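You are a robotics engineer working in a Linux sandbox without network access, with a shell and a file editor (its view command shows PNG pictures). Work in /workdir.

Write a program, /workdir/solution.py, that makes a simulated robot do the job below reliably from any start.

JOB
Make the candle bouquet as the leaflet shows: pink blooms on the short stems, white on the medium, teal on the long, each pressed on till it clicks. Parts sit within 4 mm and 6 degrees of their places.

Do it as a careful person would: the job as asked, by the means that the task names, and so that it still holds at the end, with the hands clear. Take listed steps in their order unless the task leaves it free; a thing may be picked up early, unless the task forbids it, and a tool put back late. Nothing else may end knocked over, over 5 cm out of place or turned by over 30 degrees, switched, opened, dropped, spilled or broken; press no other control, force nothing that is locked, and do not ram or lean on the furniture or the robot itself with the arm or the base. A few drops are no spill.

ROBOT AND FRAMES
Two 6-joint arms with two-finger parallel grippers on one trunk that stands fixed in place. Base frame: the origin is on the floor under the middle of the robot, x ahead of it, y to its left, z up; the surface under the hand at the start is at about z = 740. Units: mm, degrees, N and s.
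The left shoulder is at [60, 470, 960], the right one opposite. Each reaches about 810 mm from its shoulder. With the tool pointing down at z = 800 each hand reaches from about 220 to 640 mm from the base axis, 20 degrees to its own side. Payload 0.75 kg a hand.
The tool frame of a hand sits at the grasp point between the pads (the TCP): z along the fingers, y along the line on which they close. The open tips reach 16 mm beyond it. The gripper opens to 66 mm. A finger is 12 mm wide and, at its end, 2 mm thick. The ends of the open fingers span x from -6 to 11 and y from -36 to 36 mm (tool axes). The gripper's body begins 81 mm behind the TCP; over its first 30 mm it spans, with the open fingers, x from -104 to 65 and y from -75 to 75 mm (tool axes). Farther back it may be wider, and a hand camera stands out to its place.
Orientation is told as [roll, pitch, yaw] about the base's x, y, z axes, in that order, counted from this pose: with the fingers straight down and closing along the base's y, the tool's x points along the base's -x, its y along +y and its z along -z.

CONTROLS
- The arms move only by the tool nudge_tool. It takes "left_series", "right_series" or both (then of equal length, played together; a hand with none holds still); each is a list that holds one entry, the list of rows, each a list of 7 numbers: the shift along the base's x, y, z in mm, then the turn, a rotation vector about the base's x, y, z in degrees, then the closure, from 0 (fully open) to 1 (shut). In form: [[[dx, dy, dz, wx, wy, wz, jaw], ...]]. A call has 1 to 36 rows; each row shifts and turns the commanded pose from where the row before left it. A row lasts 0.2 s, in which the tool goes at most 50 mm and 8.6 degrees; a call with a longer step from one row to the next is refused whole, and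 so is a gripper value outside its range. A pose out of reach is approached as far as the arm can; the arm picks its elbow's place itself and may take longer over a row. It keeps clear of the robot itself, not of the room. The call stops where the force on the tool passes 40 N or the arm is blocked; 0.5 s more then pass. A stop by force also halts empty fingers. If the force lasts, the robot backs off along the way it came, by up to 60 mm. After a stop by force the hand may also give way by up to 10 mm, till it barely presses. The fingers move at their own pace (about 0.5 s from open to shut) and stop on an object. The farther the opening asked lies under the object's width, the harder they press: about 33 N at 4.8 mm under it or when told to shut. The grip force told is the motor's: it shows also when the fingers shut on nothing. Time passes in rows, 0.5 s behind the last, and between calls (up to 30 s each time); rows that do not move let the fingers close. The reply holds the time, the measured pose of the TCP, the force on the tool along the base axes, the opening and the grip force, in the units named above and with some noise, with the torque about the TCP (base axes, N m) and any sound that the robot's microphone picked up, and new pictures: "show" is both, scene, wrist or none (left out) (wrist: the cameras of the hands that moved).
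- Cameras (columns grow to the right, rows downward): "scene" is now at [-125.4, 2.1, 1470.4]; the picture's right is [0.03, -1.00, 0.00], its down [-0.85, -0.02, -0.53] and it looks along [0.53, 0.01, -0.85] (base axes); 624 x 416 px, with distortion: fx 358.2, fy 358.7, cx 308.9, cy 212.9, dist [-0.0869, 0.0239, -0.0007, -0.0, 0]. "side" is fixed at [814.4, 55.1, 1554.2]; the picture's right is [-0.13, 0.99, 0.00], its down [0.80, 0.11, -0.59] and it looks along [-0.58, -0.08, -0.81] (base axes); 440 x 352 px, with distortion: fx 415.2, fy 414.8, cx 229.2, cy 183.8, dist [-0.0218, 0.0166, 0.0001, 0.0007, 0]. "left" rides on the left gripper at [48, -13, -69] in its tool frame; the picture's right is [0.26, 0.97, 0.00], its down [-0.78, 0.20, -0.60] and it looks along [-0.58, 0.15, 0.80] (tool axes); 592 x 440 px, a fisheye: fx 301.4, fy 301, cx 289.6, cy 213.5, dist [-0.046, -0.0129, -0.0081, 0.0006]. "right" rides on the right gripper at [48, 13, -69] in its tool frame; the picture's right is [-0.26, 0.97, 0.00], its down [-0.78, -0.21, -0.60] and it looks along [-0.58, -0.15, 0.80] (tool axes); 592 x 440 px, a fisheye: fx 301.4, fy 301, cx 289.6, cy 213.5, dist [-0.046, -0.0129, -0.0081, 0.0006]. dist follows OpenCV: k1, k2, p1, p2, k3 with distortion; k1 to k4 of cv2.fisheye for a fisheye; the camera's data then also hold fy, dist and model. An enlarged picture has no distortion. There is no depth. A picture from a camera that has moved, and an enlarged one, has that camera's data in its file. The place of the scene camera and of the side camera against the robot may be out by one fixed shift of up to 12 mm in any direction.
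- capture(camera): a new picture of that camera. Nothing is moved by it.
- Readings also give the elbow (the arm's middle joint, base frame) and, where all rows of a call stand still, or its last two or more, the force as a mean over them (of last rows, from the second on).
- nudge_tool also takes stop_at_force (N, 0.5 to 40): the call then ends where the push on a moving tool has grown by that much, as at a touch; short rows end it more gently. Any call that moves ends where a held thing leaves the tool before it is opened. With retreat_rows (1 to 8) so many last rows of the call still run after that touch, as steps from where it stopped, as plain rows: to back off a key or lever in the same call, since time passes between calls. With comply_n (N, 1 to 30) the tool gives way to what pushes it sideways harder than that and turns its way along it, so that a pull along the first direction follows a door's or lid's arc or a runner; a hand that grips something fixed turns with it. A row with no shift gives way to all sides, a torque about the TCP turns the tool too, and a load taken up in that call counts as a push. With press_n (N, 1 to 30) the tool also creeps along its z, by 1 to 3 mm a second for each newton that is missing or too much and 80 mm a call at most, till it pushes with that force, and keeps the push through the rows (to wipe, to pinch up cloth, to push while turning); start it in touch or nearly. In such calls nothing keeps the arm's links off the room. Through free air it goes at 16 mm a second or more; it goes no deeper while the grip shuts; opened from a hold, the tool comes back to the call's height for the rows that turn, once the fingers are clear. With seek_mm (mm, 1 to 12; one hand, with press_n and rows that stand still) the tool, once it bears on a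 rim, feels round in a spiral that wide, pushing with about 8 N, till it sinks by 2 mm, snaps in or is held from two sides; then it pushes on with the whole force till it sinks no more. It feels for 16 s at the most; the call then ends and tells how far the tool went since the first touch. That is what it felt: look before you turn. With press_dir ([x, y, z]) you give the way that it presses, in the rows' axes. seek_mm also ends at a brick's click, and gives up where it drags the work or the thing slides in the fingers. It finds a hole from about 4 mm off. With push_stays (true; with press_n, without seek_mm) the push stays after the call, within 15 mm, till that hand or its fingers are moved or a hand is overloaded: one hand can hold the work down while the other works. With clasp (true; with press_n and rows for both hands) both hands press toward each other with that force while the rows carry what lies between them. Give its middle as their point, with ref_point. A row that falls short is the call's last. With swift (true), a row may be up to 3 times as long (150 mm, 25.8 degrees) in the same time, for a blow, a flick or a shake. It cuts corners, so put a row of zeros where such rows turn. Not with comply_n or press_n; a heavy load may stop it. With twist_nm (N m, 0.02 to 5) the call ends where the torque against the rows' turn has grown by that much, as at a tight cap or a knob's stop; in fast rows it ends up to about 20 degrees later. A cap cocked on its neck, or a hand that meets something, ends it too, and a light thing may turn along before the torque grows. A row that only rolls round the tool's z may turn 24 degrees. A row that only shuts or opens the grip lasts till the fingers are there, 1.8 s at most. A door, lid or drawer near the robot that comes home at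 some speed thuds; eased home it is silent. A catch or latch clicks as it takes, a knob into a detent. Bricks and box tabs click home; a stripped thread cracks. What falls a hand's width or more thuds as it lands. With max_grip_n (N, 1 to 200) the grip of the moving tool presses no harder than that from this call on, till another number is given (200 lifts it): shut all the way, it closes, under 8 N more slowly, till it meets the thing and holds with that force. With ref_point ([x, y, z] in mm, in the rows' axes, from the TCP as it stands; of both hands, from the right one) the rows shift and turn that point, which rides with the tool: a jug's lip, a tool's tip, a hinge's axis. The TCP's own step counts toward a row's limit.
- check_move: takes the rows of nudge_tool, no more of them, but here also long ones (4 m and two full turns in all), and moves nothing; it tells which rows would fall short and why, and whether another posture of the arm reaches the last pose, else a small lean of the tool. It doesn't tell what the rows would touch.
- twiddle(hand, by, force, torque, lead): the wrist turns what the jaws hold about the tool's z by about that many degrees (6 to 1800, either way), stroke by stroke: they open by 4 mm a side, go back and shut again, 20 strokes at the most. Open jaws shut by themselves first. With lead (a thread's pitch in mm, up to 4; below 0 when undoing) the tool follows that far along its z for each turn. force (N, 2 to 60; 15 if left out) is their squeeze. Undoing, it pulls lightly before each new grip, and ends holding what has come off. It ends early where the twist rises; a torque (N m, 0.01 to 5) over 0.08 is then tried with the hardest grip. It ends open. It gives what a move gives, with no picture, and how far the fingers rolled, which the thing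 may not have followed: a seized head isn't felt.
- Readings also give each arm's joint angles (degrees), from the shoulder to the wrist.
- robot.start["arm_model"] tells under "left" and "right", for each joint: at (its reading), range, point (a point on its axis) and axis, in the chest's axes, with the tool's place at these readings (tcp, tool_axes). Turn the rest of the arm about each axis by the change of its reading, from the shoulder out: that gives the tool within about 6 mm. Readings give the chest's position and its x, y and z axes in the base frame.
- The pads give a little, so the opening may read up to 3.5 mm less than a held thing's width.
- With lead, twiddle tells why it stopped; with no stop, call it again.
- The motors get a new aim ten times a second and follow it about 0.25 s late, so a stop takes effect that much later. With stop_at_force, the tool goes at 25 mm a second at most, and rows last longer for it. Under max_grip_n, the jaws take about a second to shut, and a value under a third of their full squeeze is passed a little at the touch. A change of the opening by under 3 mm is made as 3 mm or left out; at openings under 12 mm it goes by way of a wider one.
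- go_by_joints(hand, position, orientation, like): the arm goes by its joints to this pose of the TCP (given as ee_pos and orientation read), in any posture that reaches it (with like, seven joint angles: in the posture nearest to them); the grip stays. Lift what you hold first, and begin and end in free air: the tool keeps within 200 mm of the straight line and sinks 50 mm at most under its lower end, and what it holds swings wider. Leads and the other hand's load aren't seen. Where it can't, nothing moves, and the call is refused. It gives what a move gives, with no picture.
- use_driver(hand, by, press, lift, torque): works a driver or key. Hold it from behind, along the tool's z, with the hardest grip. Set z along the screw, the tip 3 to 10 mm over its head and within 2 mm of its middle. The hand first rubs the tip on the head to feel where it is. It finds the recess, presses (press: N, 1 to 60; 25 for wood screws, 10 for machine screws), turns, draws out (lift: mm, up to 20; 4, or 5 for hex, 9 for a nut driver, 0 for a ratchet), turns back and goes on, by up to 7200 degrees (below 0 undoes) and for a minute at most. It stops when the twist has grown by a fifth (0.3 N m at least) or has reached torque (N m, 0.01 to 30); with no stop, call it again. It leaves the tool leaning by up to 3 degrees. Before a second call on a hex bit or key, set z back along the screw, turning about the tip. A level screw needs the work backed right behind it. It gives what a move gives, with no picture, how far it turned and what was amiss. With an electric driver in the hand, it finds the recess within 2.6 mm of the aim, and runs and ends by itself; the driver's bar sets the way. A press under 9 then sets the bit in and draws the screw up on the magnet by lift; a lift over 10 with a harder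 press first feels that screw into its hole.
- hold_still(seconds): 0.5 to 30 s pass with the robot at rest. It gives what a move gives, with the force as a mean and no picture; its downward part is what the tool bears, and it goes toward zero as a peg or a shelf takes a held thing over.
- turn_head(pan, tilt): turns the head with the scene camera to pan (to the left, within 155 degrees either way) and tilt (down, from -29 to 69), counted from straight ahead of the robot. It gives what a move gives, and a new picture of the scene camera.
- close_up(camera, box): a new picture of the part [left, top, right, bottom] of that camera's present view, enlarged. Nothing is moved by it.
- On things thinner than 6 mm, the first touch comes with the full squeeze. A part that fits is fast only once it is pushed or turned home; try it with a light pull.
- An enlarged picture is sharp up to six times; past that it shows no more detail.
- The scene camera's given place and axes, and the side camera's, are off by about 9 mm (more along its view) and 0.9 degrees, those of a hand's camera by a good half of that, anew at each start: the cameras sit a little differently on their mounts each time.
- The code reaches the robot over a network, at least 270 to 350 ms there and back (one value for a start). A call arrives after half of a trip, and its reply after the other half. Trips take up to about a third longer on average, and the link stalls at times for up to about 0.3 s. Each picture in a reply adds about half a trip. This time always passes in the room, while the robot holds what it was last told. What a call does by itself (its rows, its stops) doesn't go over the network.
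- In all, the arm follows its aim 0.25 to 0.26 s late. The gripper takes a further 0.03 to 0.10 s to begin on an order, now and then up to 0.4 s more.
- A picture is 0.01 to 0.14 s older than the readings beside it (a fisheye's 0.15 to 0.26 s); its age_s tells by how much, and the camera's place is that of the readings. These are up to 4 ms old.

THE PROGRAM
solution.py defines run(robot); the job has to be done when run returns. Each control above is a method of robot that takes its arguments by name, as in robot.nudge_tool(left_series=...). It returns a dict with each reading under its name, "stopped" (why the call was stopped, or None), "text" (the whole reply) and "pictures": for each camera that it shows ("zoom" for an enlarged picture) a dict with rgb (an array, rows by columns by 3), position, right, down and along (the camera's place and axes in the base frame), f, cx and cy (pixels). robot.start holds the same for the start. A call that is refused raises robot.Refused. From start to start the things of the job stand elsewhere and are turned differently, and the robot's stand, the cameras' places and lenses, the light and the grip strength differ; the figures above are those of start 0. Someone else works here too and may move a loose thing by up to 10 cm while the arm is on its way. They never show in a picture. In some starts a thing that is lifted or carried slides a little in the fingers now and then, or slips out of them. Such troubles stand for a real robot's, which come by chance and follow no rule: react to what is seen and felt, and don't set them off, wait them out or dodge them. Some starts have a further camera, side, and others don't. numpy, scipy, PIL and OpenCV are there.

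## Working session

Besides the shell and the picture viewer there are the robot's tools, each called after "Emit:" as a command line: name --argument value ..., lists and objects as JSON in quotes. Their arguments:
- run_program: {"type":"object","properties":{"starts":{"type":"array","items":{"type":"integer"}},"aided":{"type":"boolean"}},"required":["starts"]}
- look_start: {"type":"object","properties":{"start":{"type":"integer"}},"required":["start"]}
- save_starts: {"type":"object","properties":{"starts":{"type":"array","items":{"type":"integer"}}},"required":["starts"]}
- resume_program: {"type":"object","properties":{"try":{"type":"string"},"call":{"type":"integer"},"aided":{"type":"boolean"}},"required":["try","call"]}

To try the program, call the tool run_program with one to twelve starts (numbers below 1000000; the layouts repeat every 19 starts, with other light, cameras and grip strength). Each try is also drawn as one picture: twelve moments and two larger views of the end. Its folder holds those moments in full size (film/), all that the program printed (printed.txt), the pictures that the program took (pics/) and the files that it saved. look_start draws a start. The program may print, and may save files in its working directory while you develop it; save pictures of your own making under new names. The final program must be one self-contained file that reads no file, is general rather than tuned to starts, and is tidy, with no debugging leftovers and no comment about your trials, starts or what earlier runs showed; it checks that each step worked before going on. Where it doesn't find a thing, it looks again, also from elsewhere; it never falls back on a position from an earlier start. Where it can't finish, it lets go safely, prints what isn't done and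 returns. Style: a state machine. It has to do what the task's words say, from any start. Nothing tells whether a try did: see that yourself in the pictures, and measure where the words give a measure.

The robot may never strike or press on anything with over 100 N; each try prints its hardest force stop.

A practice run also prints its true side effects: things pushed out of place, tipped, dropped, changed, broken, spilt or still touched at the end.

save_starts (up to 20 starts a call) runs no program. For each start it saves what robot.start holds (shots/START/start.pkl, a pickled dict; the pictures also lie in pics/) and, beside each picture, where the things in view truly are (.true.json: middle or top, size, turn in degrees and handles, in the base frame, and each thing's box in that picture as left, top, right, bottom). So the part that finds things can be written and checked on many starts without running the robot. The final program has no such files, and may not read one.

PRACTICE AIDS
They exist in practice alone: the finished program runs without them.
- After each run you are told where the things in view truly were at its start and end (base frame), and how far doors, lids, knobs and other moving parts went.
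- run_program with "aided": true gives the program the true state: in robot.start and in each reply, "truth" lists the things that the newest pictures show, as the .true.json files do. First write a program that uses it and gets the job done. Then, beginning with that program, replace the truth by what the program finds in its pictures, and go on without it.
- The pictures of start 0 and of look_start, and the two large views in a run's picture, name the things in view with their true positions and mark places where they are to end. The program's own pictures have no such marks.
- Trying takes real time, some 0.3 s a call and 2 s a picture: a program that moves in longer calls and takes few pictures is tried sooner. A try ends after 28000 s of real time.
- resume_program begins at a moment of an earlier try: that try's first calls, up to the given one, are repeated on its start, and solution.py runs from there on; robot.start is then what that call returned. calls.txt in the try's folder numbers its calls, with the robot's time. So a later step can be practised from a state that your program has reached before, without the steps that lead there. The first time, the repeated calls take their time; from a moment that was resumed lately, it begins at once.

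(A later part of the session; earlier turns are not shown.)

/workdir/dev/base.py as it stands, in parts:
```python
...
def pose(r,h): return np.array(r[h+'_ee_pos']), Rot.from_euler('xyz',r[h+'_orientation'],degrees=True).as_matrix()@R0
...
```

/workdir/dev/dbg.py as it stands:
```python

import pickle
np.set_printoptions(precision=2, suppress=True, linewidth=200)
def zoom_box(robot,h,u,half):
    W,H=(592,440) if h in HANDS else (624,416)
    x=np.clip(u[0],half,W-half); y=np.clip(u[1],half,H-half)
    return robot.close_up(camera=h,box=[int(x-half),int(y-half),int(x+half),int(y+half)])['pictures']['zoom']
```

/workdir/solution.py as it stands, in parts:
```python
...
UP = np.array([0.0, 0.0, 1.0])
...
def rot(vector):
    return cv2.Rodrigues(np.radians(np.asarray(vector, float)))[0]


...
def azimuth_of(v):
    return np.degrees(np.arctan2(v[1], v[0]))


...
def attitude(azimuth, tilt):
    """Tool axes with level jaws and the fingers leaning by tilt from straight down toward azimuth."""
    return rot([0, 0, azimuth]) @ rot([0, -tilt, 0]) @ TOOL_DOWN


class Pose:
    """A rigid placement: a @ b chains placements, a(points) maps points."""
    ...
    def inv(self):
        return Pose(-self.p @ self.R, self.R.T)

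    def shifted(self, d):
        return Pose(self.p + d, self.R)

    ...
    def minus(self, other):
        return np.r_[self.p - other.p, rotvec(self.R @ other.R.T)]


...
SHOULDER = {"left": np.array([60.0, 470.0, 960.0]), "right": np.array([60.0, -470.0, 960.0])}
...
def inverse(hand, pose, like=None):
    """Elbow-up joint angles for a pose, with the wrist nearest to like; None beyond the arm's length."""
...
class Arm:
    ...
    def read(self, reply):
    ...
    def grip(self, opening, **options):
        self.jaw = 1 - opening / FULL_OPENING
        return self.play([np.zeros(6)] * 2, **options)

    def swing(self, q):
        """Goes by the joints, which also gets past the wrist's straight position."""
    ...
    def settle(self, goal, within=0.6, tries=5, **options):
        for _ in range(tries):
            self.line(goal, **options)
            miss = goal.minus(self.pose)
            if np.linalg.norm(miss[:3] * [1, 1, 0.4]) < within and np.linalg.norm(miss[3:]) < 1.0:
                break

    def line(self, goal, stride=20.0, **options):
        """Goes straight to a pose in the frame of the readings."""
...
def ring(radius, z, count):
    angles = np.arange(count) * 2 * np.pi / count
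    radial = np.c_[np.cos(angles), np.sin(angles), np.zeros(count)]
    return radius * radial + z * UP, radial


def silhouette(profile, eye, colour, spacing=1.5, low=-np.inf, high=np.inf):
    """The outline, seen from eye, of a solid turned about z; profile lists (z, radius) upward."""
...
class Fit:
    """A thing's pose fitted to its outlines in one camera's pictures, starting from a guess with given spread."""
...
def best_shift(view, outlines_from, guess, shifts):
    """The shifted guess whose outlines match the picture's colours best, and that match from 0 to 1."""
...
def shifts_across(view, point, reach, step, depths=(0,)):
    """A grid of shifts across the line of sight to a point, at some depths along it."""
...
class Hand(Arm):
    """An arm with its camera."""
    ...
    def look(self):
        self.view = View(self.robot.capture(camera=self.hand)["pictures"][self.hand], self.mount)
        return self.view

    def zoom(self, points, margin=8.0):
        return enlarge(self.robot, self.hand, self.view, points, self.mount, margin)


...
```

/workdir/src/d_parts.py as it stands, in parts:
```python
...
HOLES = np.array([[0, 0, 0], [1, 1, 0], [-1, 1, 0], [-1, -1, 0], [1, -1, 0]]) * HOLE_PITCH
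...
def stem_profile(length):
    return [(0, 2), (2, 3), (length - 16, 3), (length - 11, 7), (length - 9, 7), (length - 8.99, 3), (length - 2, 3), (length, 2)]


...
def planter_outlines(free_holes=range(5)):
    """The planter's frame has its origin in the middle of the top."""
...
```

View /workdir/dev/m.png

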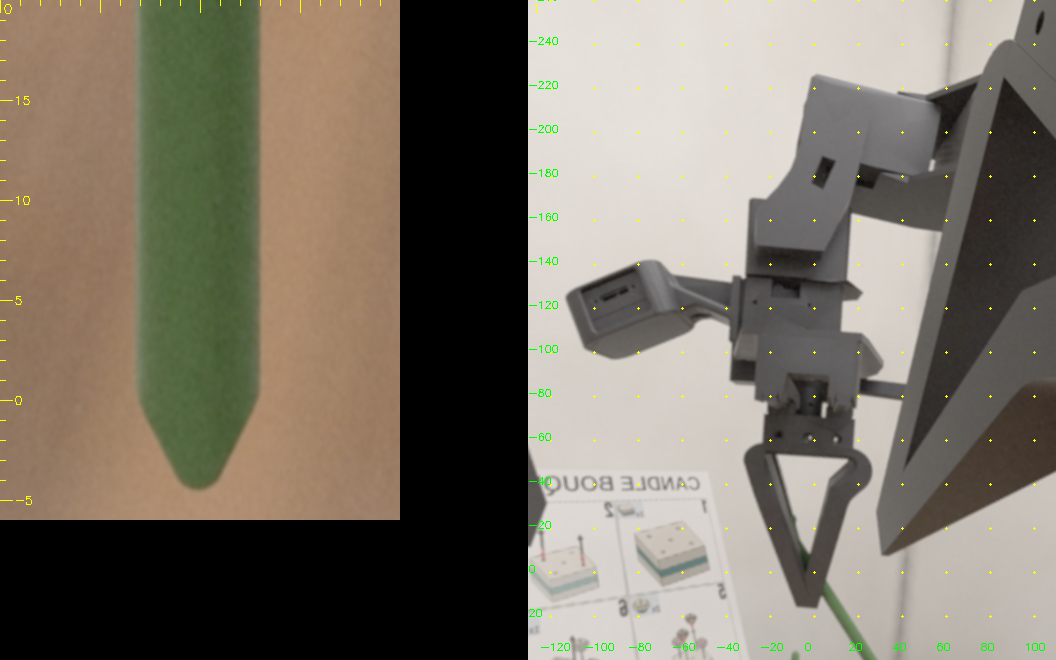

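```bash
cd /workdir
sed -i 's/return \[(0, 2), (2, 3), (length - 16/return [(0, 1.2), (4, 3), (length - 16/' src/d_parts.py
cat > dev/common.py <<'E'
import re
def truth(r,name): return [(t['centre'],t['tilt']) for t in r.get('truth',[]) if t['name'].startswith(name)]
def say(a,tag): print(tag,'p',a.pose.p,'F',a.force,'w',a.width,a.reply['stopped'],{k:v for k,v in a.reply.items() if not re.match('left_|right_|chest|head|time|text|pict|truth|stopped|.*joints allow',k)})
def block(a,B,wide=True):
    v=a.look(); of=planter_outlines([0,2,3,4]); g=B
    if wide: g,m=best_shift(v,of,B,shifts_across(v,B.p,30,2,(-10,0,10)))
    f=Fit([v],of,g,[15,15,15,4,4,4] if wide else [3,3,3,1,1,1],[6,4,3,2,1.5,1,1]); print('block',f.pose.minus(B),f.count,f.share,f.sigma); return f.pose
E
cat > dev/e5.py <<'E'
def run(robot):
    L,R=Hand(robot,'left'),Hand(robot,'right')
    L.mount=Pose([-1.91,0.91,-9.52],rot([0.22,-0.12,-0.32])); R.mount=Pose([1.66,-3.9,-8.6],rot([-0.03,-0.26,0.26]))
    B=Pose([449,43,800],rot([0,0,159])); H=B(HOLES[1])
    L.grip(66); L.line(L.pose.shifted(UP*90))
    L.swing(inverse('left',Pose([290,120,930],attitude(-40,55))))
    P=np.array([439,-317,740.]); A=attitude(50,35)
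    R.swing(inverse('right',Pose(P+UP*120,A))); print(R.q); R.line(Pose(P+UP*55,A)); v=R.look()
    of=lambda eye:[silhouette([(23,6.2),(24.3,6.2),(26,1)],eye,'yellow',spacing=1)]
    g,m=best_shift(v,of,Pose(P),shifts_across(v,P,20,1,(-12,0,12))); z=R.zoom(g([[0,0,25]]))
    f=Fit([v,z],of,g,[10,10,10,2,2,.01],[2,1,.6,.6]); print(f.pose.p,f.pose.R[:,2],f.share,f.sigma); P=f.pose
    R.zoom(P(ring(25,13,8)[0]))
    R.line(Pose(P([0,0,35]),A)); R.settle(Pose(P([0,0,15]),A)); say(R,'at'); R.look(); R.zoom(P(ring(25,13,8)[0]))
    R.grip(0,show='wrist'); say(R,'grip'); held=R.pose.inv()@P; print(held.p)
    R.line(R.pose.shifted(UP*120),show='wrist'); say(R,'lift'); print(truth(R.reply,'pink'))
    az=azimuth_of(H-SHOULDER['right']); A=attitude(az,35)
    R.swing(inverse('right',Pose(H+UP*170,A))); L.read(R.reply)
    L.look(); L.zoom(R.pose(ring(30,0,8)[0])); R.look(); R.zoom((R.pose@held)(ring(25,10,8)[0]))
    R.line(Pose(H+UP*125,A)); L.look(); L.zoom(R.pose(ring(30,0,8)[0]))
    R.line(Pose(H+UP*95,A)); Br=block(R,B); Bl=block(L,B); print(truth(R.reply,'pink'))
    R.zoom([Br(HOLES[1]+UP*40),R.pose.p],40); L.zoom([Bl(HOLES[1]+UP*40),R.pose.p],30)
    pickle.dump({k:(x.p,x.R) for k,x in dict(Br=Br,Bl=Bl,held=held,P=P,R=R.pose,Lm=L.mount,Rm=R.mount).items()},open('log.pkl','wb'))
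E
cat src/*.py dev/dbg.py dev/common.py dev/e5.py > solution.py
```

```text
(no output)
```

Emit:
resume_program --try "runs/006_start18" --call 44 --aided true

```text
start 18: the program ran to its end; ended at 93 s after 31 calls; force stops 1, the hardest at 44 N; side effects: bouquet bloom short1 is still touched; picture: runs/007_start18/film.png
truly, at the start (base frame, mm): planter block middle [449.0, 43.0, 770.0], turned 159.0 degrees; short stem middle [310.0, 160.0, 792.0], turned -90.0 degrees; short stem middle [355.0, 160.0, 792.0], turned -90.0 degrees; medium stem middle [399.0, 160.0, 807.0], turned -90.0 degrees; medium stem middle [445.0, 161.0, 807.0], turned -90.0 degrees; long stem middle [492.0, 159.0, 822.0], turned -90.0 degrees; pink bloom candle middle [271.0, 49.0, 753.0], turned 70.0 degrees; pink bloom candle middle [439.0, -317.0, 753.0], turned 119.0 degrees; white bloom candle middle [268.0, -51.0, 753.0], turned -11.0 degrees; white bloom candle middle [292.0, -250.0, 753.0], turned 85.0 degrees; teal bloom candle middle [321.0, -149.0, 753.0], turned 96.0 degrees; bouquet leaflet middle [655.0, 5.0, 873.0], turned -89.0 degrees
truly, at the end (base frame, mm): planter block middle [449.0, 43.0, 770.0], turned 159.0 degrees; short stem middle [402.0, 22.0, 807.0], turned -58.0 degrees; short stem middle [355.0, 160.0, 792.0], turned -90.0 degrees; medium stem middle [399.0, 160.0, 807.0], turned -90.0 degrees; medium stem middle [445.0, 161.0, 807.0], turned -90.0 degrees; long stem middle [492.0, 159.0, 822.0], turned -90.0 degrees; pink bloom candle middle [271.0, 49.0, 753.0], turned 70.0 degrees; pink bloom candle middle [399.0, 12.0, 894.0], turned 128.0 degrees; white bloom candle middle [268.0, -51.0, 753.0],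 turned -11.0 degrees; white bloom candle middle [292.0, -250.0, 753.0], turned 85.0 degrees; teal bloom candle middle [321.0, -149.0, 753.0], turned 96.0 degrees; bouquet leaflet middle [655.0, 5.0, 873.0], turned -89.0 degrees
[ 12.19  10.09 127.74  58.2   24.66 -88.76]
[ 439.69 -300.17  737.5 ] [0.03 0.04 1.  ] 0.686046511627907 [0.98 0.98 0.62 0.75 0.74 0.01]
at p [ 441.7 -299.9  757.2] F [4.6 0.6 3.5] w 66.0 None {'stops so far': '1, the hardest at 44 N'}
grip p [ 442.6 -303.   757.7] F [ 4.17 -0.07  3.71] w 41.4 None {'stops so far': '1, the hardest at 44 N'}
[11.51  4.2  16.56]
lift p [ 440.2 -299.   877. ] F [-0.1  0.8 -4.8] w 41.2 None {'stops so far': '1, the hardest at 44 N'}
[([271.0, 49.0, 753.0], 0), ([439.0, -312.0, 876.0], 3)]
block [ 2.28  2.42 -3.   -3.1  -2.57  2.27] 88 0.7154471544715447 [0.27 0.13 0.25 0.15 0.55 0.3 ]
block [-1.28 -6.54  6.77  1.12 -1.62 -1.98] 103 0.6776315789473685 [0.44 0.43 0.45 0.28 0.34 0.47]
[([271.0, 49.0, 753.0], 0), ([399.0, 12.0, 894.0], 3)]
```

```bash
cd /workdir && ls && wc -l src/*.py dev/*.py && ls runs && ls runs/007_start18 runs/007_start18/* | head -120
```

```text
dev
pics
runs
shots
solution.py
src
start0
   82 src/a_head.py
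  109 src/b_arm.py
  240 src/c_vision.py
   64 src/d_parts.py
   32 src/e_hand.py
   25 dev/a2.py
   64 dev/a3.py
   37 dev/an.py
   33 dev/an2.py
   77 dev/base.py
    7 dev/common.py
    7 dev/dbg.py
   16 dev/e1.py
   33 dev/e2.py
   23 dev/e3.py
   43 dev/e4.py
   22 dev/e5.py
   19 dev/montage.py
  933 total
002_start4
003_start4
004_start18
005_start18
006_start18
007_start18
runs/007_start18/calls.txt
runs/007_start18/film.png
runs/007_start18/log.pkl
runs/007_start18/printed.txt
runs/007_start18/solution.py

runs/007_start18:
calls.txt
film
film.png
log.pkl
pics
printed.txt
solution.py

runs/007_start18/film:
00_0s.png
01_12s.png
02_18s.png
03_30s.png
04_35s.png
05_46s.png
06_52s.png
07_64s.png
08_70s.png
09_81s.png
10_86s.png
11_93s.png

runs/007_start18/pics:
054_left.json
054_left.png
054_scene.json
054_scene.png
061_right.json
061_right.png
062_zoom.json
062_zoom.png
063_zoom.json
063_zoom.png
072_right.json
072_right.png
073_zoom.json
073_zoom.png
074_right.json
074_right.png
076_right.json
076_right.png
078_left.json
078_left.png
079_zoom.json
079_zoom.png
081_right.json
081_right.png
082_zoom.json
082_zoom.png
084_left.json
084_left.png
085_zoom.json
085_zoom.png
087_right.json
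087_right.png
089_left.json
089_left.png
090_zoom.json
090_zoom.png
091_zoom.json
091_zoom.png
```

```bash
cd /workdir && cat src/a_head.py src/b_arm.py
```

```text
"""Builds the candle bouquet: stems into the planter, blooms onto the stems, in the leaflet's order."""
import itertools

import cv2
import numpy as np
from scipy.ndimage import map_coordinates
from scipy.optimize import least_squares
from scipy.spatial.transform import Rotation

# ---------------------------------------------------------------- small geometry (mm, degrees)

UP = np.array([0.0, 0.0, 1.0])
TOOL_DOWN = np.diag([-1.0, 1.0, -1.0])


def rot(vector):
    return cv2.Rodrigues(np.radians(np.asarray(vector, float)))[0]


def rotvec(matrix):
    return np.degrees(Rotation.from_matrix(matrix).as_rotvec())


def unit(v):
    return v / np.maximum(np.linalg.norm(v, axis=-1, keepdims=True), 1e-9)


def wrap(angle, period=360.0):
    return (angle + period / 2) % period - period / 2


def heading(azimuth):
    return np.array([np.cos(np.radians(azimuth)), np.sin(np.radians(azimuth)), 0.0])


def azimuth_of(v):
    return np.degrees(np.arctan2(v[1], v[0]))


def angle_between(a, b):
    return np.degrees(np.arccos(np.clip(unit(a) @ unit(b), -1, 1)))


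def turn_onto(a, b):
    """The smallest rotation that takes direction a to direction b."""
    return rot(unit(np.cross(a, b)) * angle_between(a, b))


def attitude(azimuth, tilt):
    """Tool axes with level jaws and the fingers leaning by tilt from straight down toward azimuth."""
    return rot([0, 0, azimuth]) @ rot([0, -tilt, 0]) @ TOOL_DOWN


class Pose:
    """A rigid placement: a @ b chains placements, a(points) maps points."""

    def __init__(self, p=(0, 0, 0), R=np.eye(3)):
        self.p, self.R = np.array(p, float), np.array(R, float)

    def __matmul__(self, other):
        return Pose(self(other.p), self.R @ other.R)

    def __call__(self, points):
        return np.asarray(points, float) @ self.R.T + self.p

    def inv(self):
        return Pose(-self.p @ self.R, self.R.T)

    def shifted(self, d):
        return Pose(self.p + d, self.R)

    def nudged(self, x):
        """Shifted by x[:3] and turned about its own origin by x[3:], along the outer axes."""
        return Pose(self.p + x[:3], rot(x[3:6]) @ self.R)

    def minus(self, other):
        return np.r_[self.p - other.p, rotvec(self.R @ other.R.T)]


class Trouble(Exception):
    """A step didn't work; it may be tried again."""


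# ---------------------------------------------------------------- arms

HANDS = ("left", "right")
SIDE = {"left": 1.0, "right": -1.0}
SHOULDER = {"left": np.array([60.0, 470.0, 960.0]), "right": np.array([60.0, -470.0, 960.0])}
UPPER_ARM, FOREARM, HAND_LENGTH, ELBOW_OFFSET = 305.85, 300.0, 199.7, 11.23
FLANGE = np.array([[0.0, 0.0, 1.0], [0.0, 1.0, 0.0], [-1.0, 0.0, 0.0]])
JOINT_LOW = np.array([-170.0, -100.0, 15.0, -170.0, -100.0, -170.0])
JOINT_HIGH = np.array([170.0, 67.0, 170.0, 170.0, 121.0, 170.0])
FRICTION_BAND = np.array([0.16, 0.68, 0.43, 0.15, 0.2, 0.18])
FULL_OPENING = 66.0


def forward(hand, q):
    """The tool's pose and the elbow's place at joint angles q."""
    s = SIDE[hand]
    waist = rot([0, 0, -s * q[0]])
    elbow = SHOULDER[hand] + UPPER_ARM * (waist @ rot([0, q[1] + ELBOW_OFFSET, 0]))[:, 2]
    forearm = waist @ rot([0, q[1] + q[2] - 90, 0])
    R = forearm @ rot([-s * q[3], 0, 0]) @ rot([0, q[4], 0]) @ rot([-s * q[5], 0, 0]) @ FLANGE
    return Pose(elbow + FOREARM * forearm[:, 0] + HAND_LENGTH * R[:, 2], R), elbow


def inverse(hand, pose, like=None):
    """Elbow-up joint angles for a pose, with the wrist nearest to like; None beyond the arm's length."""
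    s = SIDE[hand]
    w = pose.p - HAND_LENGTH * pose.R[:, 2] - SHOULDER[hand]
    d = np.linalg.norm(w)
    if not 30 < d < UPPER_ARM + FOREARM:
        return None
    lean = np.arctan2(np.hypot(w[0], w[1]), w[2]) - np.arccos((UPPER_ARM**2 + d * d - FOREARM**2) / (2 * UPPER_ARM * d))
    bend = np.arccos((d * d - UPPER_ARM**2 - FOREARM**2) / (2 * UPPER_ARM * FOREARM))
    arm = [-s * azimuth_of(w), np.degrees(lean) - ELBOW_OFFSET, np.degrees(bend) + ELBOW_OFFSET]
    M = (rot([0, 0, -s * arm[0]]) @ rot([0, arm[1] + arm[2] - 90, 0])).T @ pose.R @ FLANGE.T
    a, b, c = np.degrees([np.arctan2(M[1, 0], -M[2, 0]), np.arccos(np.clip(M[0, 0], -1, 1)), np.arctan2(M[0, 1], M[0, 2])])
    options = [np.array(arm + [-s * a, b, -s * c]), np.array(arm + [wrap(180 - s * a), -b, wrap(180 - s * c)])]
    return min(options, key=lambda q: abs(q[3]) if like is None else np.abs(q - like).sum())


class Arm:
    """One arm. Its joints stick until the command is a friction band away, so moves lead by that band."""

    def __init__(self, robot, hand):
        self.robot, self.hand = robot, hand
        self.band, self.slack = FRICTION_BAND.copy(), np.zeros(6)
        self.read(robot.start)
        self.jaw = 0.0

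    def read(self, reply):
        name = self.hand + "_"
        self.reply = reply
        self.pose = Pose(reply[name + "ee_pos"], Rotation.from_euler("xyz", reply[name + "orientation"], degrees=True).as_matrix() @ TOOL_DOWN)
        told = np.array(reply[name + "joint angles"])[[0, 1, 3, 4, 5, 6]]
        exact = inverse(self.hand, self.pose, told)
        self.q = exact if exact is not None and np.abs(exact - told).max() < 1.0 else told
        self.width = reply[name + "grip_width"]
        self.force = np.array(reply.get(name + "mean force", reply[name + "force"]))
        return reply

    def play(self, rows, **options):
        rows = [[float(v) for v in row] + [float(self.jaw)] for row in rows]
        return self.read(self.robot.nudge_tool(**{self.hand + "_series": [rows]}, **options))

    def grip(self, opening, **options):
        self.jaw = 1 - opening / FULL_OPENING
        return self.play([np.zeros(6)] * 2, **options)

    def swing(self, q):
        """Goes by the joints, which also gets past the wrist's straight position."""
        pose, before = forward(self.hand, q)[0], self.q
        angles = Rotation.from_matrix(pose.R @ TOOL_DOWN).as_euler("xyz", degrees=True)
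        self.read(self.robot.go_by_joints(hand=self.hand, position=pose.p.tolist(), orientation=angles.tolist(),
                                          like=np.insert(q, 2, 0.0).tolist()))
        self.slack = np.clip(q - self.q, -self.band, self.band)
        return self.reply

    def settle(self, goal, within=0.6, tries=5, **options):
        for _ in range(tries):
            self.line(goal, **options)
            miss = goal.minus(self.pose)
            if np.linalg.norm(miss[:3] * [1, 1, 0.4]) < within and np.linalg.norm(miss[3:]) < 1.0:
                break

    def line(self, goal, stride=20.0, **options):
        """Goes straight to a pose in the frame of the readings."""
        start, q, slack = self.pose, self.q, self.slack
        way = goal.minus(start)
        count = int(np.ceil(max(np.linalg.norm(way[:3]) / stride, np.linalg.norm(way[3:]) / (0.2 * stride), 2)))
        shares = (np.arange(1, count + 1) / count)
        command = forward(self.hand, q + slack)[0]
        rows, previous = [], q
        for share in shares:
            waypoint = inverse(self.hand, start.nudged(way * share), previous)
            if waypoint is None:
                raise Trouble(f"the {self.hand} arm doesn't reach")
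            slack = np.where(np.abs(waypoint - previous) > 0.02 / count, self.band * np.sign(waypoint - previous), slack)
            following = forward(self.hand, waypoint + slack)[0]
            rows.append(following.minus(command))
            command, previous = following, waypoint
        self.play(rows + [np.zeros(6)], **options)
        lead = previous + slack - self.q
        moved = np.abs(self.q - q) > 0.12
        surprise = np.clip(lead - slack, -0.4, 0.4) * moved
        self.band = np.clip(self.band + 0.15 * surprise * np.sign(slack) * (slack * self.slack < -0.5 * self.band**2),
                            0.4 * FRICTION_BAND, 2.5 * FRICTION_BAND)
        self.slack = np.where(moved, slack + 0.4 * surprise, np.clip(lead, -1.3 * self.band, 1.3 * self.band))
        return self.reply
```

```bash
cd /workdir && cat src/c_vision.py src/d_parts.py src/e_hand.py
```

```text
# ---------------------------------------------------------------- pictures and outline fitting


class View:
    """A picture with its camera. Points are in the frame of that camera's readings."""

    def __init__(self, picture, mount=None):
        self.picture = picture
        self.cam = Pose(picture["position"], np.array([picture["right"], picture["down"], picture["along"]]).T)
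        if mount is not None:
            self.cam = self.cam @ mount
        self.rgb = cv2.GaussianBlur(np.asarray(picture["rgb"], np.float32), (0, 0), 0.7)
        self.size = np.array(self.rgb.shape[1::-1])
        self.focal = np.array([picture["f"], picture.get("fy", picture["f"])])
        self.centre = np.array([picture["cx"], picture["cy"]])
        self.fisheye = picture.get("model") == "fisheye"
        self.dist = np.array(picture.get("dist", np.zeros(5)), float)

    def bend(self, v):
        """The lens's stretch at angle v (fisheye) or at radius v."""
        k = self.dist[:4] if self.fisheye else [self.dist[0], self.dist[1], self.dist[4]]
        return 1 + sum(c * v ** (2 * i + 2) for i, c in enumerate(k))

    def project(self, points):
        X = (np.asarray(points, float) - self.cam.p) @ self.cam.R
        r = np.hypot(X[..., 0], X[..., 1]) + 1e-9
        v = np.minimum(np.arctan2(r, X[..., 2]), 1.3) if self.fisheye else np.minimum(r / np.maximum(X[..., 2], 1e-3), 5.0)
        return X[..., :2] * (v * self.bend(v) / r)[..., None] * self.focal + self.centre

    def rays(self, pixels):
        xy = (np.asarray(pixels, float) - self.centre) / self.focal
        v = d = np.linalg.norm(xy, axis=-1, keepdims=True) + 1e-9
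        for _ in range(15):
            v = d / self.bend(v)
        angle = v if self.fisheye else np.arctan(v)
        return np.concatenate([xy / d * np.sin(angle), np.cos(angle)], axis=-1) @ self.cam.R.T

    def on_level(self, pixels, z):
        rays = self.rays(pixels)
        return self.cam.p + rays * ((z - self.cam.p[2]) / np.minimum(rays[..., 2:], -1e-3))

    def shows(self, pixels, margin=2):
        inside = np.all((pixels >= margin) & (pixels < self.size - 1 - margin), axis=-1)
        return inside & (np.linalg.norm(pixels - self.centre, axis=-1) < 0.96 * self.focal[0]) if self.fisheye else inside

    def sample(self, image, pixels):
        where = [pixels[..., 1], pixels[..., 0]]
        if image.ndim == 2:
            return map_coordinates(image, where, order=1, mode="nearest")
        return np.stack([map_coordinates(image[..., c], where, order=1, mode="nearest") for c in range(3)], axis=-1)

    def tint(self, name):
        """How well each pixel matches a colour, from 0 to 1."""
        if not hasattr(self, "tints"):
            self.tints, self.hsv = {}, cv2.split(cv2.cvtColor(self.rgb, cv2.COLOR_RGB2HSV))
        if name not in self.tints:
            hue, saturation, value = self.hsv
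            if name == "any":
                match = np.ones_like(hue)
            elif name == "dark":
                match = ramp(value, 110, 70) * ramp(value * saturation, 35, 22)
            elif name == "white":
                match = ramp(saturation, 0.36, 0.26) * ramp(value, 45, 75)
            else:
                middle, spread, least = HUES[name]
                match = ramp(np.abs(wrap(hue - middle)), spread + 5, spread - 5) * ramp(saturation, least - 0.06, least + 0.06)
                match *= ramp(value * saturation, 3, 8)
            self.tints[name] = match.astype(np.float32)
        return self.tints[name]


HUES = {"green": (105, 42, 0.30), "teal": (183, 22, 0.35), "pink": (338, 20, 0.28), "yellow": (47, 11, 0.58)}


def ramp(x, zero, one):
    return np.clip((x - zero) / (one - zero), 0, 1)


class Outline:
    """Edge points of a thing in its own frame, each with a direction pointing out of the coloured side."""

    def __init__(self, points, outward, inside, outside=None, step=0):
        self.points, self.outward = np.asarray(points, float), np.broadcast_to(outward, np.shape(points))
        self.inside, self.outside, self.step = inside, outside, step


def straight_edge(a, b, count, outward, eye, *colours, **options):
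    points = np.linspace(a, b, count)
    across = unit(np.cross(np.subtract(b, a), points - eye))
    return Outline(points, across * np.sign(across @ np.asarray(outward, float))[:, None], *colours, **options)


def ring(radius, z, count):
    angles = np.arange(count) * 2 * np.pi / count
    radial = np.c_[np.cos(angles), np.sin(angles), np.zeros(count)]
    return radius * radial + z * UP, radial


def silhouette(profile, eye, colour, spacing=1.5, low=-np.inf, high=np.inf):
    """The outline, seen from eye, of a solid turned about z; profile lists (z, radius) upward."""
    profile = np.asarray(profile, float)
    points, tangents = [], []
    for (z0, r0), (z1, r1) in zip(profile, profile[1:]):
        count = max(1, int(np.hypot(z1 - z0, r1 - r0) / spacing))
        z = z0 + (np.arange(count) + 0.5) / count * (z1 - z0)
        slope = (r1 - r0) / max(z1 - z0, 1e-6)
        r = r0 + slope * (z - z0)
        cosine = (r + slope * (eye[2] - z)) / np.hypot(eye[0], eye[1])
        for side in (-1, 1):
            angle = np.arctan2(eye[1], eye[0]) + side * np.arccos(np.clip(cosine, -1, 1))
            radial = np.c_[np.cos(angle), np.sin(angle), 0 * z]
            points.append((radial * r[:, None] + z[:, None] * UP)[np.abs(cosine) < 1])
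            tangents.append((radial * slope + UP)[np.abs(cosine) < 1])
    for z, r in profile:
        rim, radial = ring(r, z, max(16, int(2 * np.pi * r / min(spacing, 1.0))))
        points.append(rim)
        tangents.append(np.cross(UP, radial))
    points, tangents = np.vstack(points), np.vstack(tangents)
    sight = unit(points - eye)
    across = unit(np.cross(tangents, sight))
    depth = np.linspace(-1, 1, 161) ** 3 * 3 * profile[:, 1].max()

    def blocked(through):
        probe = through[:, None] + sight[:, None] * depth[None, :, None]
        solid = np.interp(probe[..., 2], profile[:, 0], profile[:, 1], left=-1, right=-1)
        return (np.hypot(probe[..., 0], probe[..., 1]) < solid).any(axis=1)

    ahead, behind = blocked(points + 0.06 * across), blocked(points - 0.25 * across)
    behind_near, ahead_far = blocked(points - 0.06 * across), blocked(points + 0.25 * across)
    sign = (behind & ~ahead).astype(float) - (ahead_far & ~behind_near)
    keep = (sign != 0) & (points[:, 2] >= low) & (points[:, 2] <= high)
    return Outline(points[keep], (across * sign[:, None])[keep], colour)


def image_normals(view, pose, outline):
    points = pose(outline.points)
    pixels = view.project(points)
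    outward = outline.outward @ pose.R.T
    along = view.project(points + 0.1 * unit(np.cross(outward, points - view.cam.p))) - pixels
    normals = unit(along[:, ::-1] * [1, -1])
    scale = np.sum((view.project(points + 0.1 * outward) - pixels) * normals, axis=1) / 0.1
    return pixels, normals * np.sign(scale)[:, None], np.maximum(np.abs(scale), 1e-3)


def edge_match(view, outline, inner, outer):
    """How much the colours at these pixels look like the two sides of the outline."""
    match = view.sample(view.tint(outline.inside), inner)
    if outline.step:
        return match * view.sample(view.tint(outline.outside), outer)
    if outline.outside:
        return match * view.sample(view.tint(outline.outside), outer)
    return match * (1 - view.sample(view.tint(outline.inside), outer))


def find_edges(view, pose, outline, reach):
    """Searches across the outline for its edge, up to reach mm. Gives pixels, normals, px per mm and found flags."""
    pixels, normals, scale = image_normals(view, pose, outline)
    half = float(np.clip(reach * np.median(scale), 2.0, 60.0))
    offsets = np.arange(-half - 1, half + 1.01, 0.5)
    line = pixels[:, None] + offsets[None, :, None] * normals[:, None]
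    rgb = view.sample(view.rgb, line)
    change = rgb[:, 2:] - rgb[:, :-2]
    slope = np.linalg.norm(change, axis=-1)
    if outline.step:
        slope = slope * (outline.step * change.sum(axis=-1) > 0)
    gap = 2.2 * normals[:, None]
    match = edge_match(view, outline, line[:, 1:-1] - gap, line[:, 1:-1] + gap)
    peak = (slope[:, 1:-1] >= slope[:, :-2]) & (slope[:, 1:-1] > slope[:, 2:])
    strength = slope[:, 1:-1] / (np.linalg.norm(rgb[:, 2:-2], axis=-1) + 40)
    score = peak * match[:, 1:-1] * np.sqrt(np.minimum(strength, 0.2)) * (strength > 0.012) * (1 - 0.4 * (offsets[2:-2] / half) ** 2)
    best, rows = score.argmax(axis=1) + 1, np.arange(len(pixels))
    a, b, c = slope[rows, best - 1], slope[rows, best], slope[rows, best + 1]
    offset = offsets[best + 1] + 0.25 * np.clip((c - a) / np.maximum(2 * b - a - c, 1e-6), -1, 1)
    edges = pixels + offset[:, None] * normals
    shown = view.shows(pixels, 3)
    return edges, normals, scale, shown & view.shows(edges, 3) & (score.max(axis=1) > 0) & (match[rows, best] > 0.3), shown


class Fit:
    """A thing's pose fitted to its outlines in one camera's pictures, starting from a guess with given spread."""

    def __init__(self, views, outlines_from, guess, spread, reaches):
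        self.pose = guess
        spread = np.asarray(spread, float)
        prior = np.linalg.inv(spread) if spread.ndim == 2 else np.diag(spread ** -2.0)
        self.covariance, self.count, self.share = np.linalg.inv(prior), 0, 0.0
        for reach in reaches:
            residuals, jacobians, noises, shown_count = [], [], [], 0
            for view in views:
                for outline in outlines_from(self.pose.inv()(view.cam.p)):
                    if not len(outline.points):
                        continue
                    edges, normals, scale, found, shown = find_edges(view, self.pose, outline, reach)
                    shown_count += shown.sum()
                    points, edges, normals, scale = outline.points[found], edges[found], normals[found], scale[found]

                    def misfit(x):
                        return np.sum((view.project(self.pose.nudged(x)(points)) - edges) * normals, axis=1) / scale

                    residuals.append(misfit(np.zeros(6)))
                    jacobians.append(np.array([(misfit(0.05 * e) - residuals[-1]) / 0.05 for e in np.eye(6)]).T)
                    noises.append(np.hypot(0.35 / scale, 0.06))
            if sum(len(r) for r in residuals) < 6:
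                self.count, self.share = 0, 0.0
                return
            r, J, noise = np.concatenate(residuals), np.vstack(jacobians), np.concatenate(noises)
            drift, x = self.pose.minus(guess), np.zeros(6)
            for width in reach * np.array([0.6, 0.4, 0.3, 0.2, 0.15, 0.12, 0.1, 0.1]):
                sigma = np.maximum(noise, width)
                weight = 0.25 / sigma**2 / (1 + ((r + J @ x) / (1.5 * sigma)) ** 2) ** 2
                information = J.T @ (J * weight[:, None]) + prior
                x = -np.linalg.solve(information, J.T @ (weight * r) + prior @ drift)
            self.pose, self.covariance = self.pose.nudged(x), np.linalg.inv(information)
            self.count = int(np.sum(np.abs(r + J @ x) < 3 * noise))
            self.share = self.count / max(shown_count, 1)
        self.sigma = np.sqrt(np.diag(self.covariance))


def best_shift(view, outlines_from, guess, shifts):
    """The shifted guess whose outlines match the picture's colours best, and that match from 0 to 1."""
    total, count = np.zeros(len(shifts)), 0
    for outline in outlines_from(guess.inv()(view.cam.p)):
        if outline.step or not len(outline.points):
            continue
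        _, normals, _ = image_normals(view, guess, outline)
        pixels = view.project(guess(outline.points)[None] + shifts[:, None])
        total += np.sum(edge_match(view, outline, pixels - 3 * normals, pixels + 3 * normals) * view.shows(pixels), axis=1)
        count += len(normals)
    return guess.shifted(shifts[total.argmax()]), total.max() / max(count, 1)


def shifts_across(view, point, reach, step, depths=(0,)):
    """A grid of shifts across the line of sight to a point, at some depths along it."""
    sight = unit(point - view.cam.p)
    across = unit(np.cross(sight, view.cam.R[:, 1]))
    grid = np.arange(-reach, reach + 1e-6, step)
    return np.array([a * across + b * np.cross(sight, across) + d * sight
                     for a in grid for b in grid if a * a + b * b <= reach * reach for d in depths])


# ---------------------------------------------------------------- the parts' shapes

TABLE_Z = 740.0
PLANTER_HALF, PLANTER_HEIGHT, HOLE_PITCH = 60.0, 60.0, 36.0
STRIPE_TOP, STRIPE_BOTTOM, STRIPE_HALF = -23.5, -39.5, 60.4
HOLES = np.array([[0, 0, 0], [1, 1, 0], [-1, 1, 0], [-1, -1, 0], [1, -1, 0]]) * HOLE_PITCH
STEM_LENGTH = {"short": 94.0, "medium": 124.0, "long": 154.0}
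PEG_LENGTH = 9.0
BLOOM_RADIUS = 23.0


def finger_outlines(eye, opening=FULL_OPENING):
    """Silhouette edges of the two fingers in the tool frame."""
    outlines = []
    for side in (-1, 1):
        near, far, base, outer, flank = (np.array([x, side * (y + opening / 2), z]) for x, y, z in (
            (4.65, 0, 16), (-4.65, 0, 16), (-15, 0, -32.8), (4.65, 2.2, 16), (12.5, 19.1, -22.8)))
        for a, b, count, outward in ((outer, flank, 16, (1, side, 1)), (near, far, 8, (0, -side, 1)), (far, base, 16, (-1, -side, 0))):
            outlines.append(straight_edge(a + 0.1 * (b - a), b - 0.1 * (b - a), count, outward, eye, "dark"))
    return outlines


def stem_profile(length):
    return [(0, 1.2), (4, 3), (length - 16, 3), (length - 11, 7), (length - 9, 7), (length - 8.99, 3), (length - 2, 3), (length, 2)]


def stem_outlines(length, low=-np.inf, high=np.inf):
    """The stem's frame has its origin at the foot."""
    return lambda eye: [silhouette(stem_profile(length), eye, "green", low=low, high=high)]


def planter_outlines(free_holes=range(5)):
    """The planter's frame has its origin in the middle of the top."""

    def outlines_from(eye):
        outlines, half = [], PLANTER_HALF
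        faces = [heading(90 * k) for k in range(4)]
        facing = [(eye - half * n) @ n / np.linalg.norm(eye - half * n) for n in faces]
        for k, n in enumerate(faces):
            t = np.cross(UP, n)
            a, b = half * n - 0.94 * half * t, half * n + 0.94 * half * t
            if facing[k] < -0.02:
                outlines.append(straight_edge(a, b, 24, n - UP * 1e-3, eye, "white"))
            if facing[k] > 0.12:
                outlines.append(straight_edge(a, b, 16, -UP, eye, "white", "white", step=-1))
                for z, outward in ((STRIPE_TOP, UP), (STRIPE_BOTTOM, -UP)):
                    shift = z * UP + (STRIPE_HALF - half) * n
                    outlines.append(straight_edge(a + shift, b + shift, 20, outward, eye, "teal", "white"))
                for side in (-1, 1):
                    if facing[(k + side) % 4] < -0.02:
                        corner = half * (n + side * t)
                        outlines.append(straight_edge(corner - 2 * UP, corner + (STRIPE_TOP + 2) * UP, 6, side * t, eye, "white"))
                        outlines.append(straight_edge(corner + (STRIPE_TOP - 2) * UP, corner + (STRIPE_BOTTOM + 2) * UP, 6, side * t, eye, "teal"))
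        for hole in HOLES[list(free_holes)]:
            sight = unit(eye - hole)
            if sight[2] > 0.55:
                rim, radial = ring(3.3, -2.0, 14)
                seen = (radial @ sight < 0.1) | (sight[2] > 0.76)
                outlines.append(Outline(hole + rim[seen], radial[seen], "any", "white", step=1))
        return outlines

    return outlines_from


# ---------------------------------------------------------------- cameras


def enlarge(robot, camera, view, points, mount=None, margin=8.0):
    """A close-up of the part of a camera's view that holds these points."""
    pixels = np.clip(view.project(points), 0, view.size - 1)
    half = min(max(np.ptp(pixels, axis=0).max() / 2 + margin, view.size[0] / 12), view.size.min() / 2)
    middle = np.clip((pixels.min(axis=0) + pixels.max(axis=0)) / 2, half, view.size - half)
    box = np.round(np.r_[middle - half, middle + half]).astype(int)
    return View(robot.close_up(camera=camera, box=box.tolist())["pictures"]["zoom"], mount)


def fit_mount(view, tool):
    """How a hand camera sits against its stated place, from the open fingers that it shows; None if unclear."""
    start, _ = best_shift(view, finger_outlines, tool, shifts_across(view, tool.p, 12, 1.5, (-15, -10, -5, 0, 5, 10, 15)))
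    fit = Fit([view], finger_outlines, start, [6, 6, 6, 0.6, 0.6, 0.6], [3, 2, 1.2, 0.8, 0.8])
    return view.cam.inv() @ tool @ fit.pose.inv() @ view.cam if fit.share > 0.6 else None


class Hand(Arm):
    """An arm with its camera."""

    mount = None

    def look(self):
        self.view = View(self.robot.capture(camera=self.hand)["pictures"][self.hand], self.mount)
        return self.view

    def zoom(self, points, margin=8.0):
        return enlarge(self.robot, self.hand, self.view, points, self.mount, margin)
```

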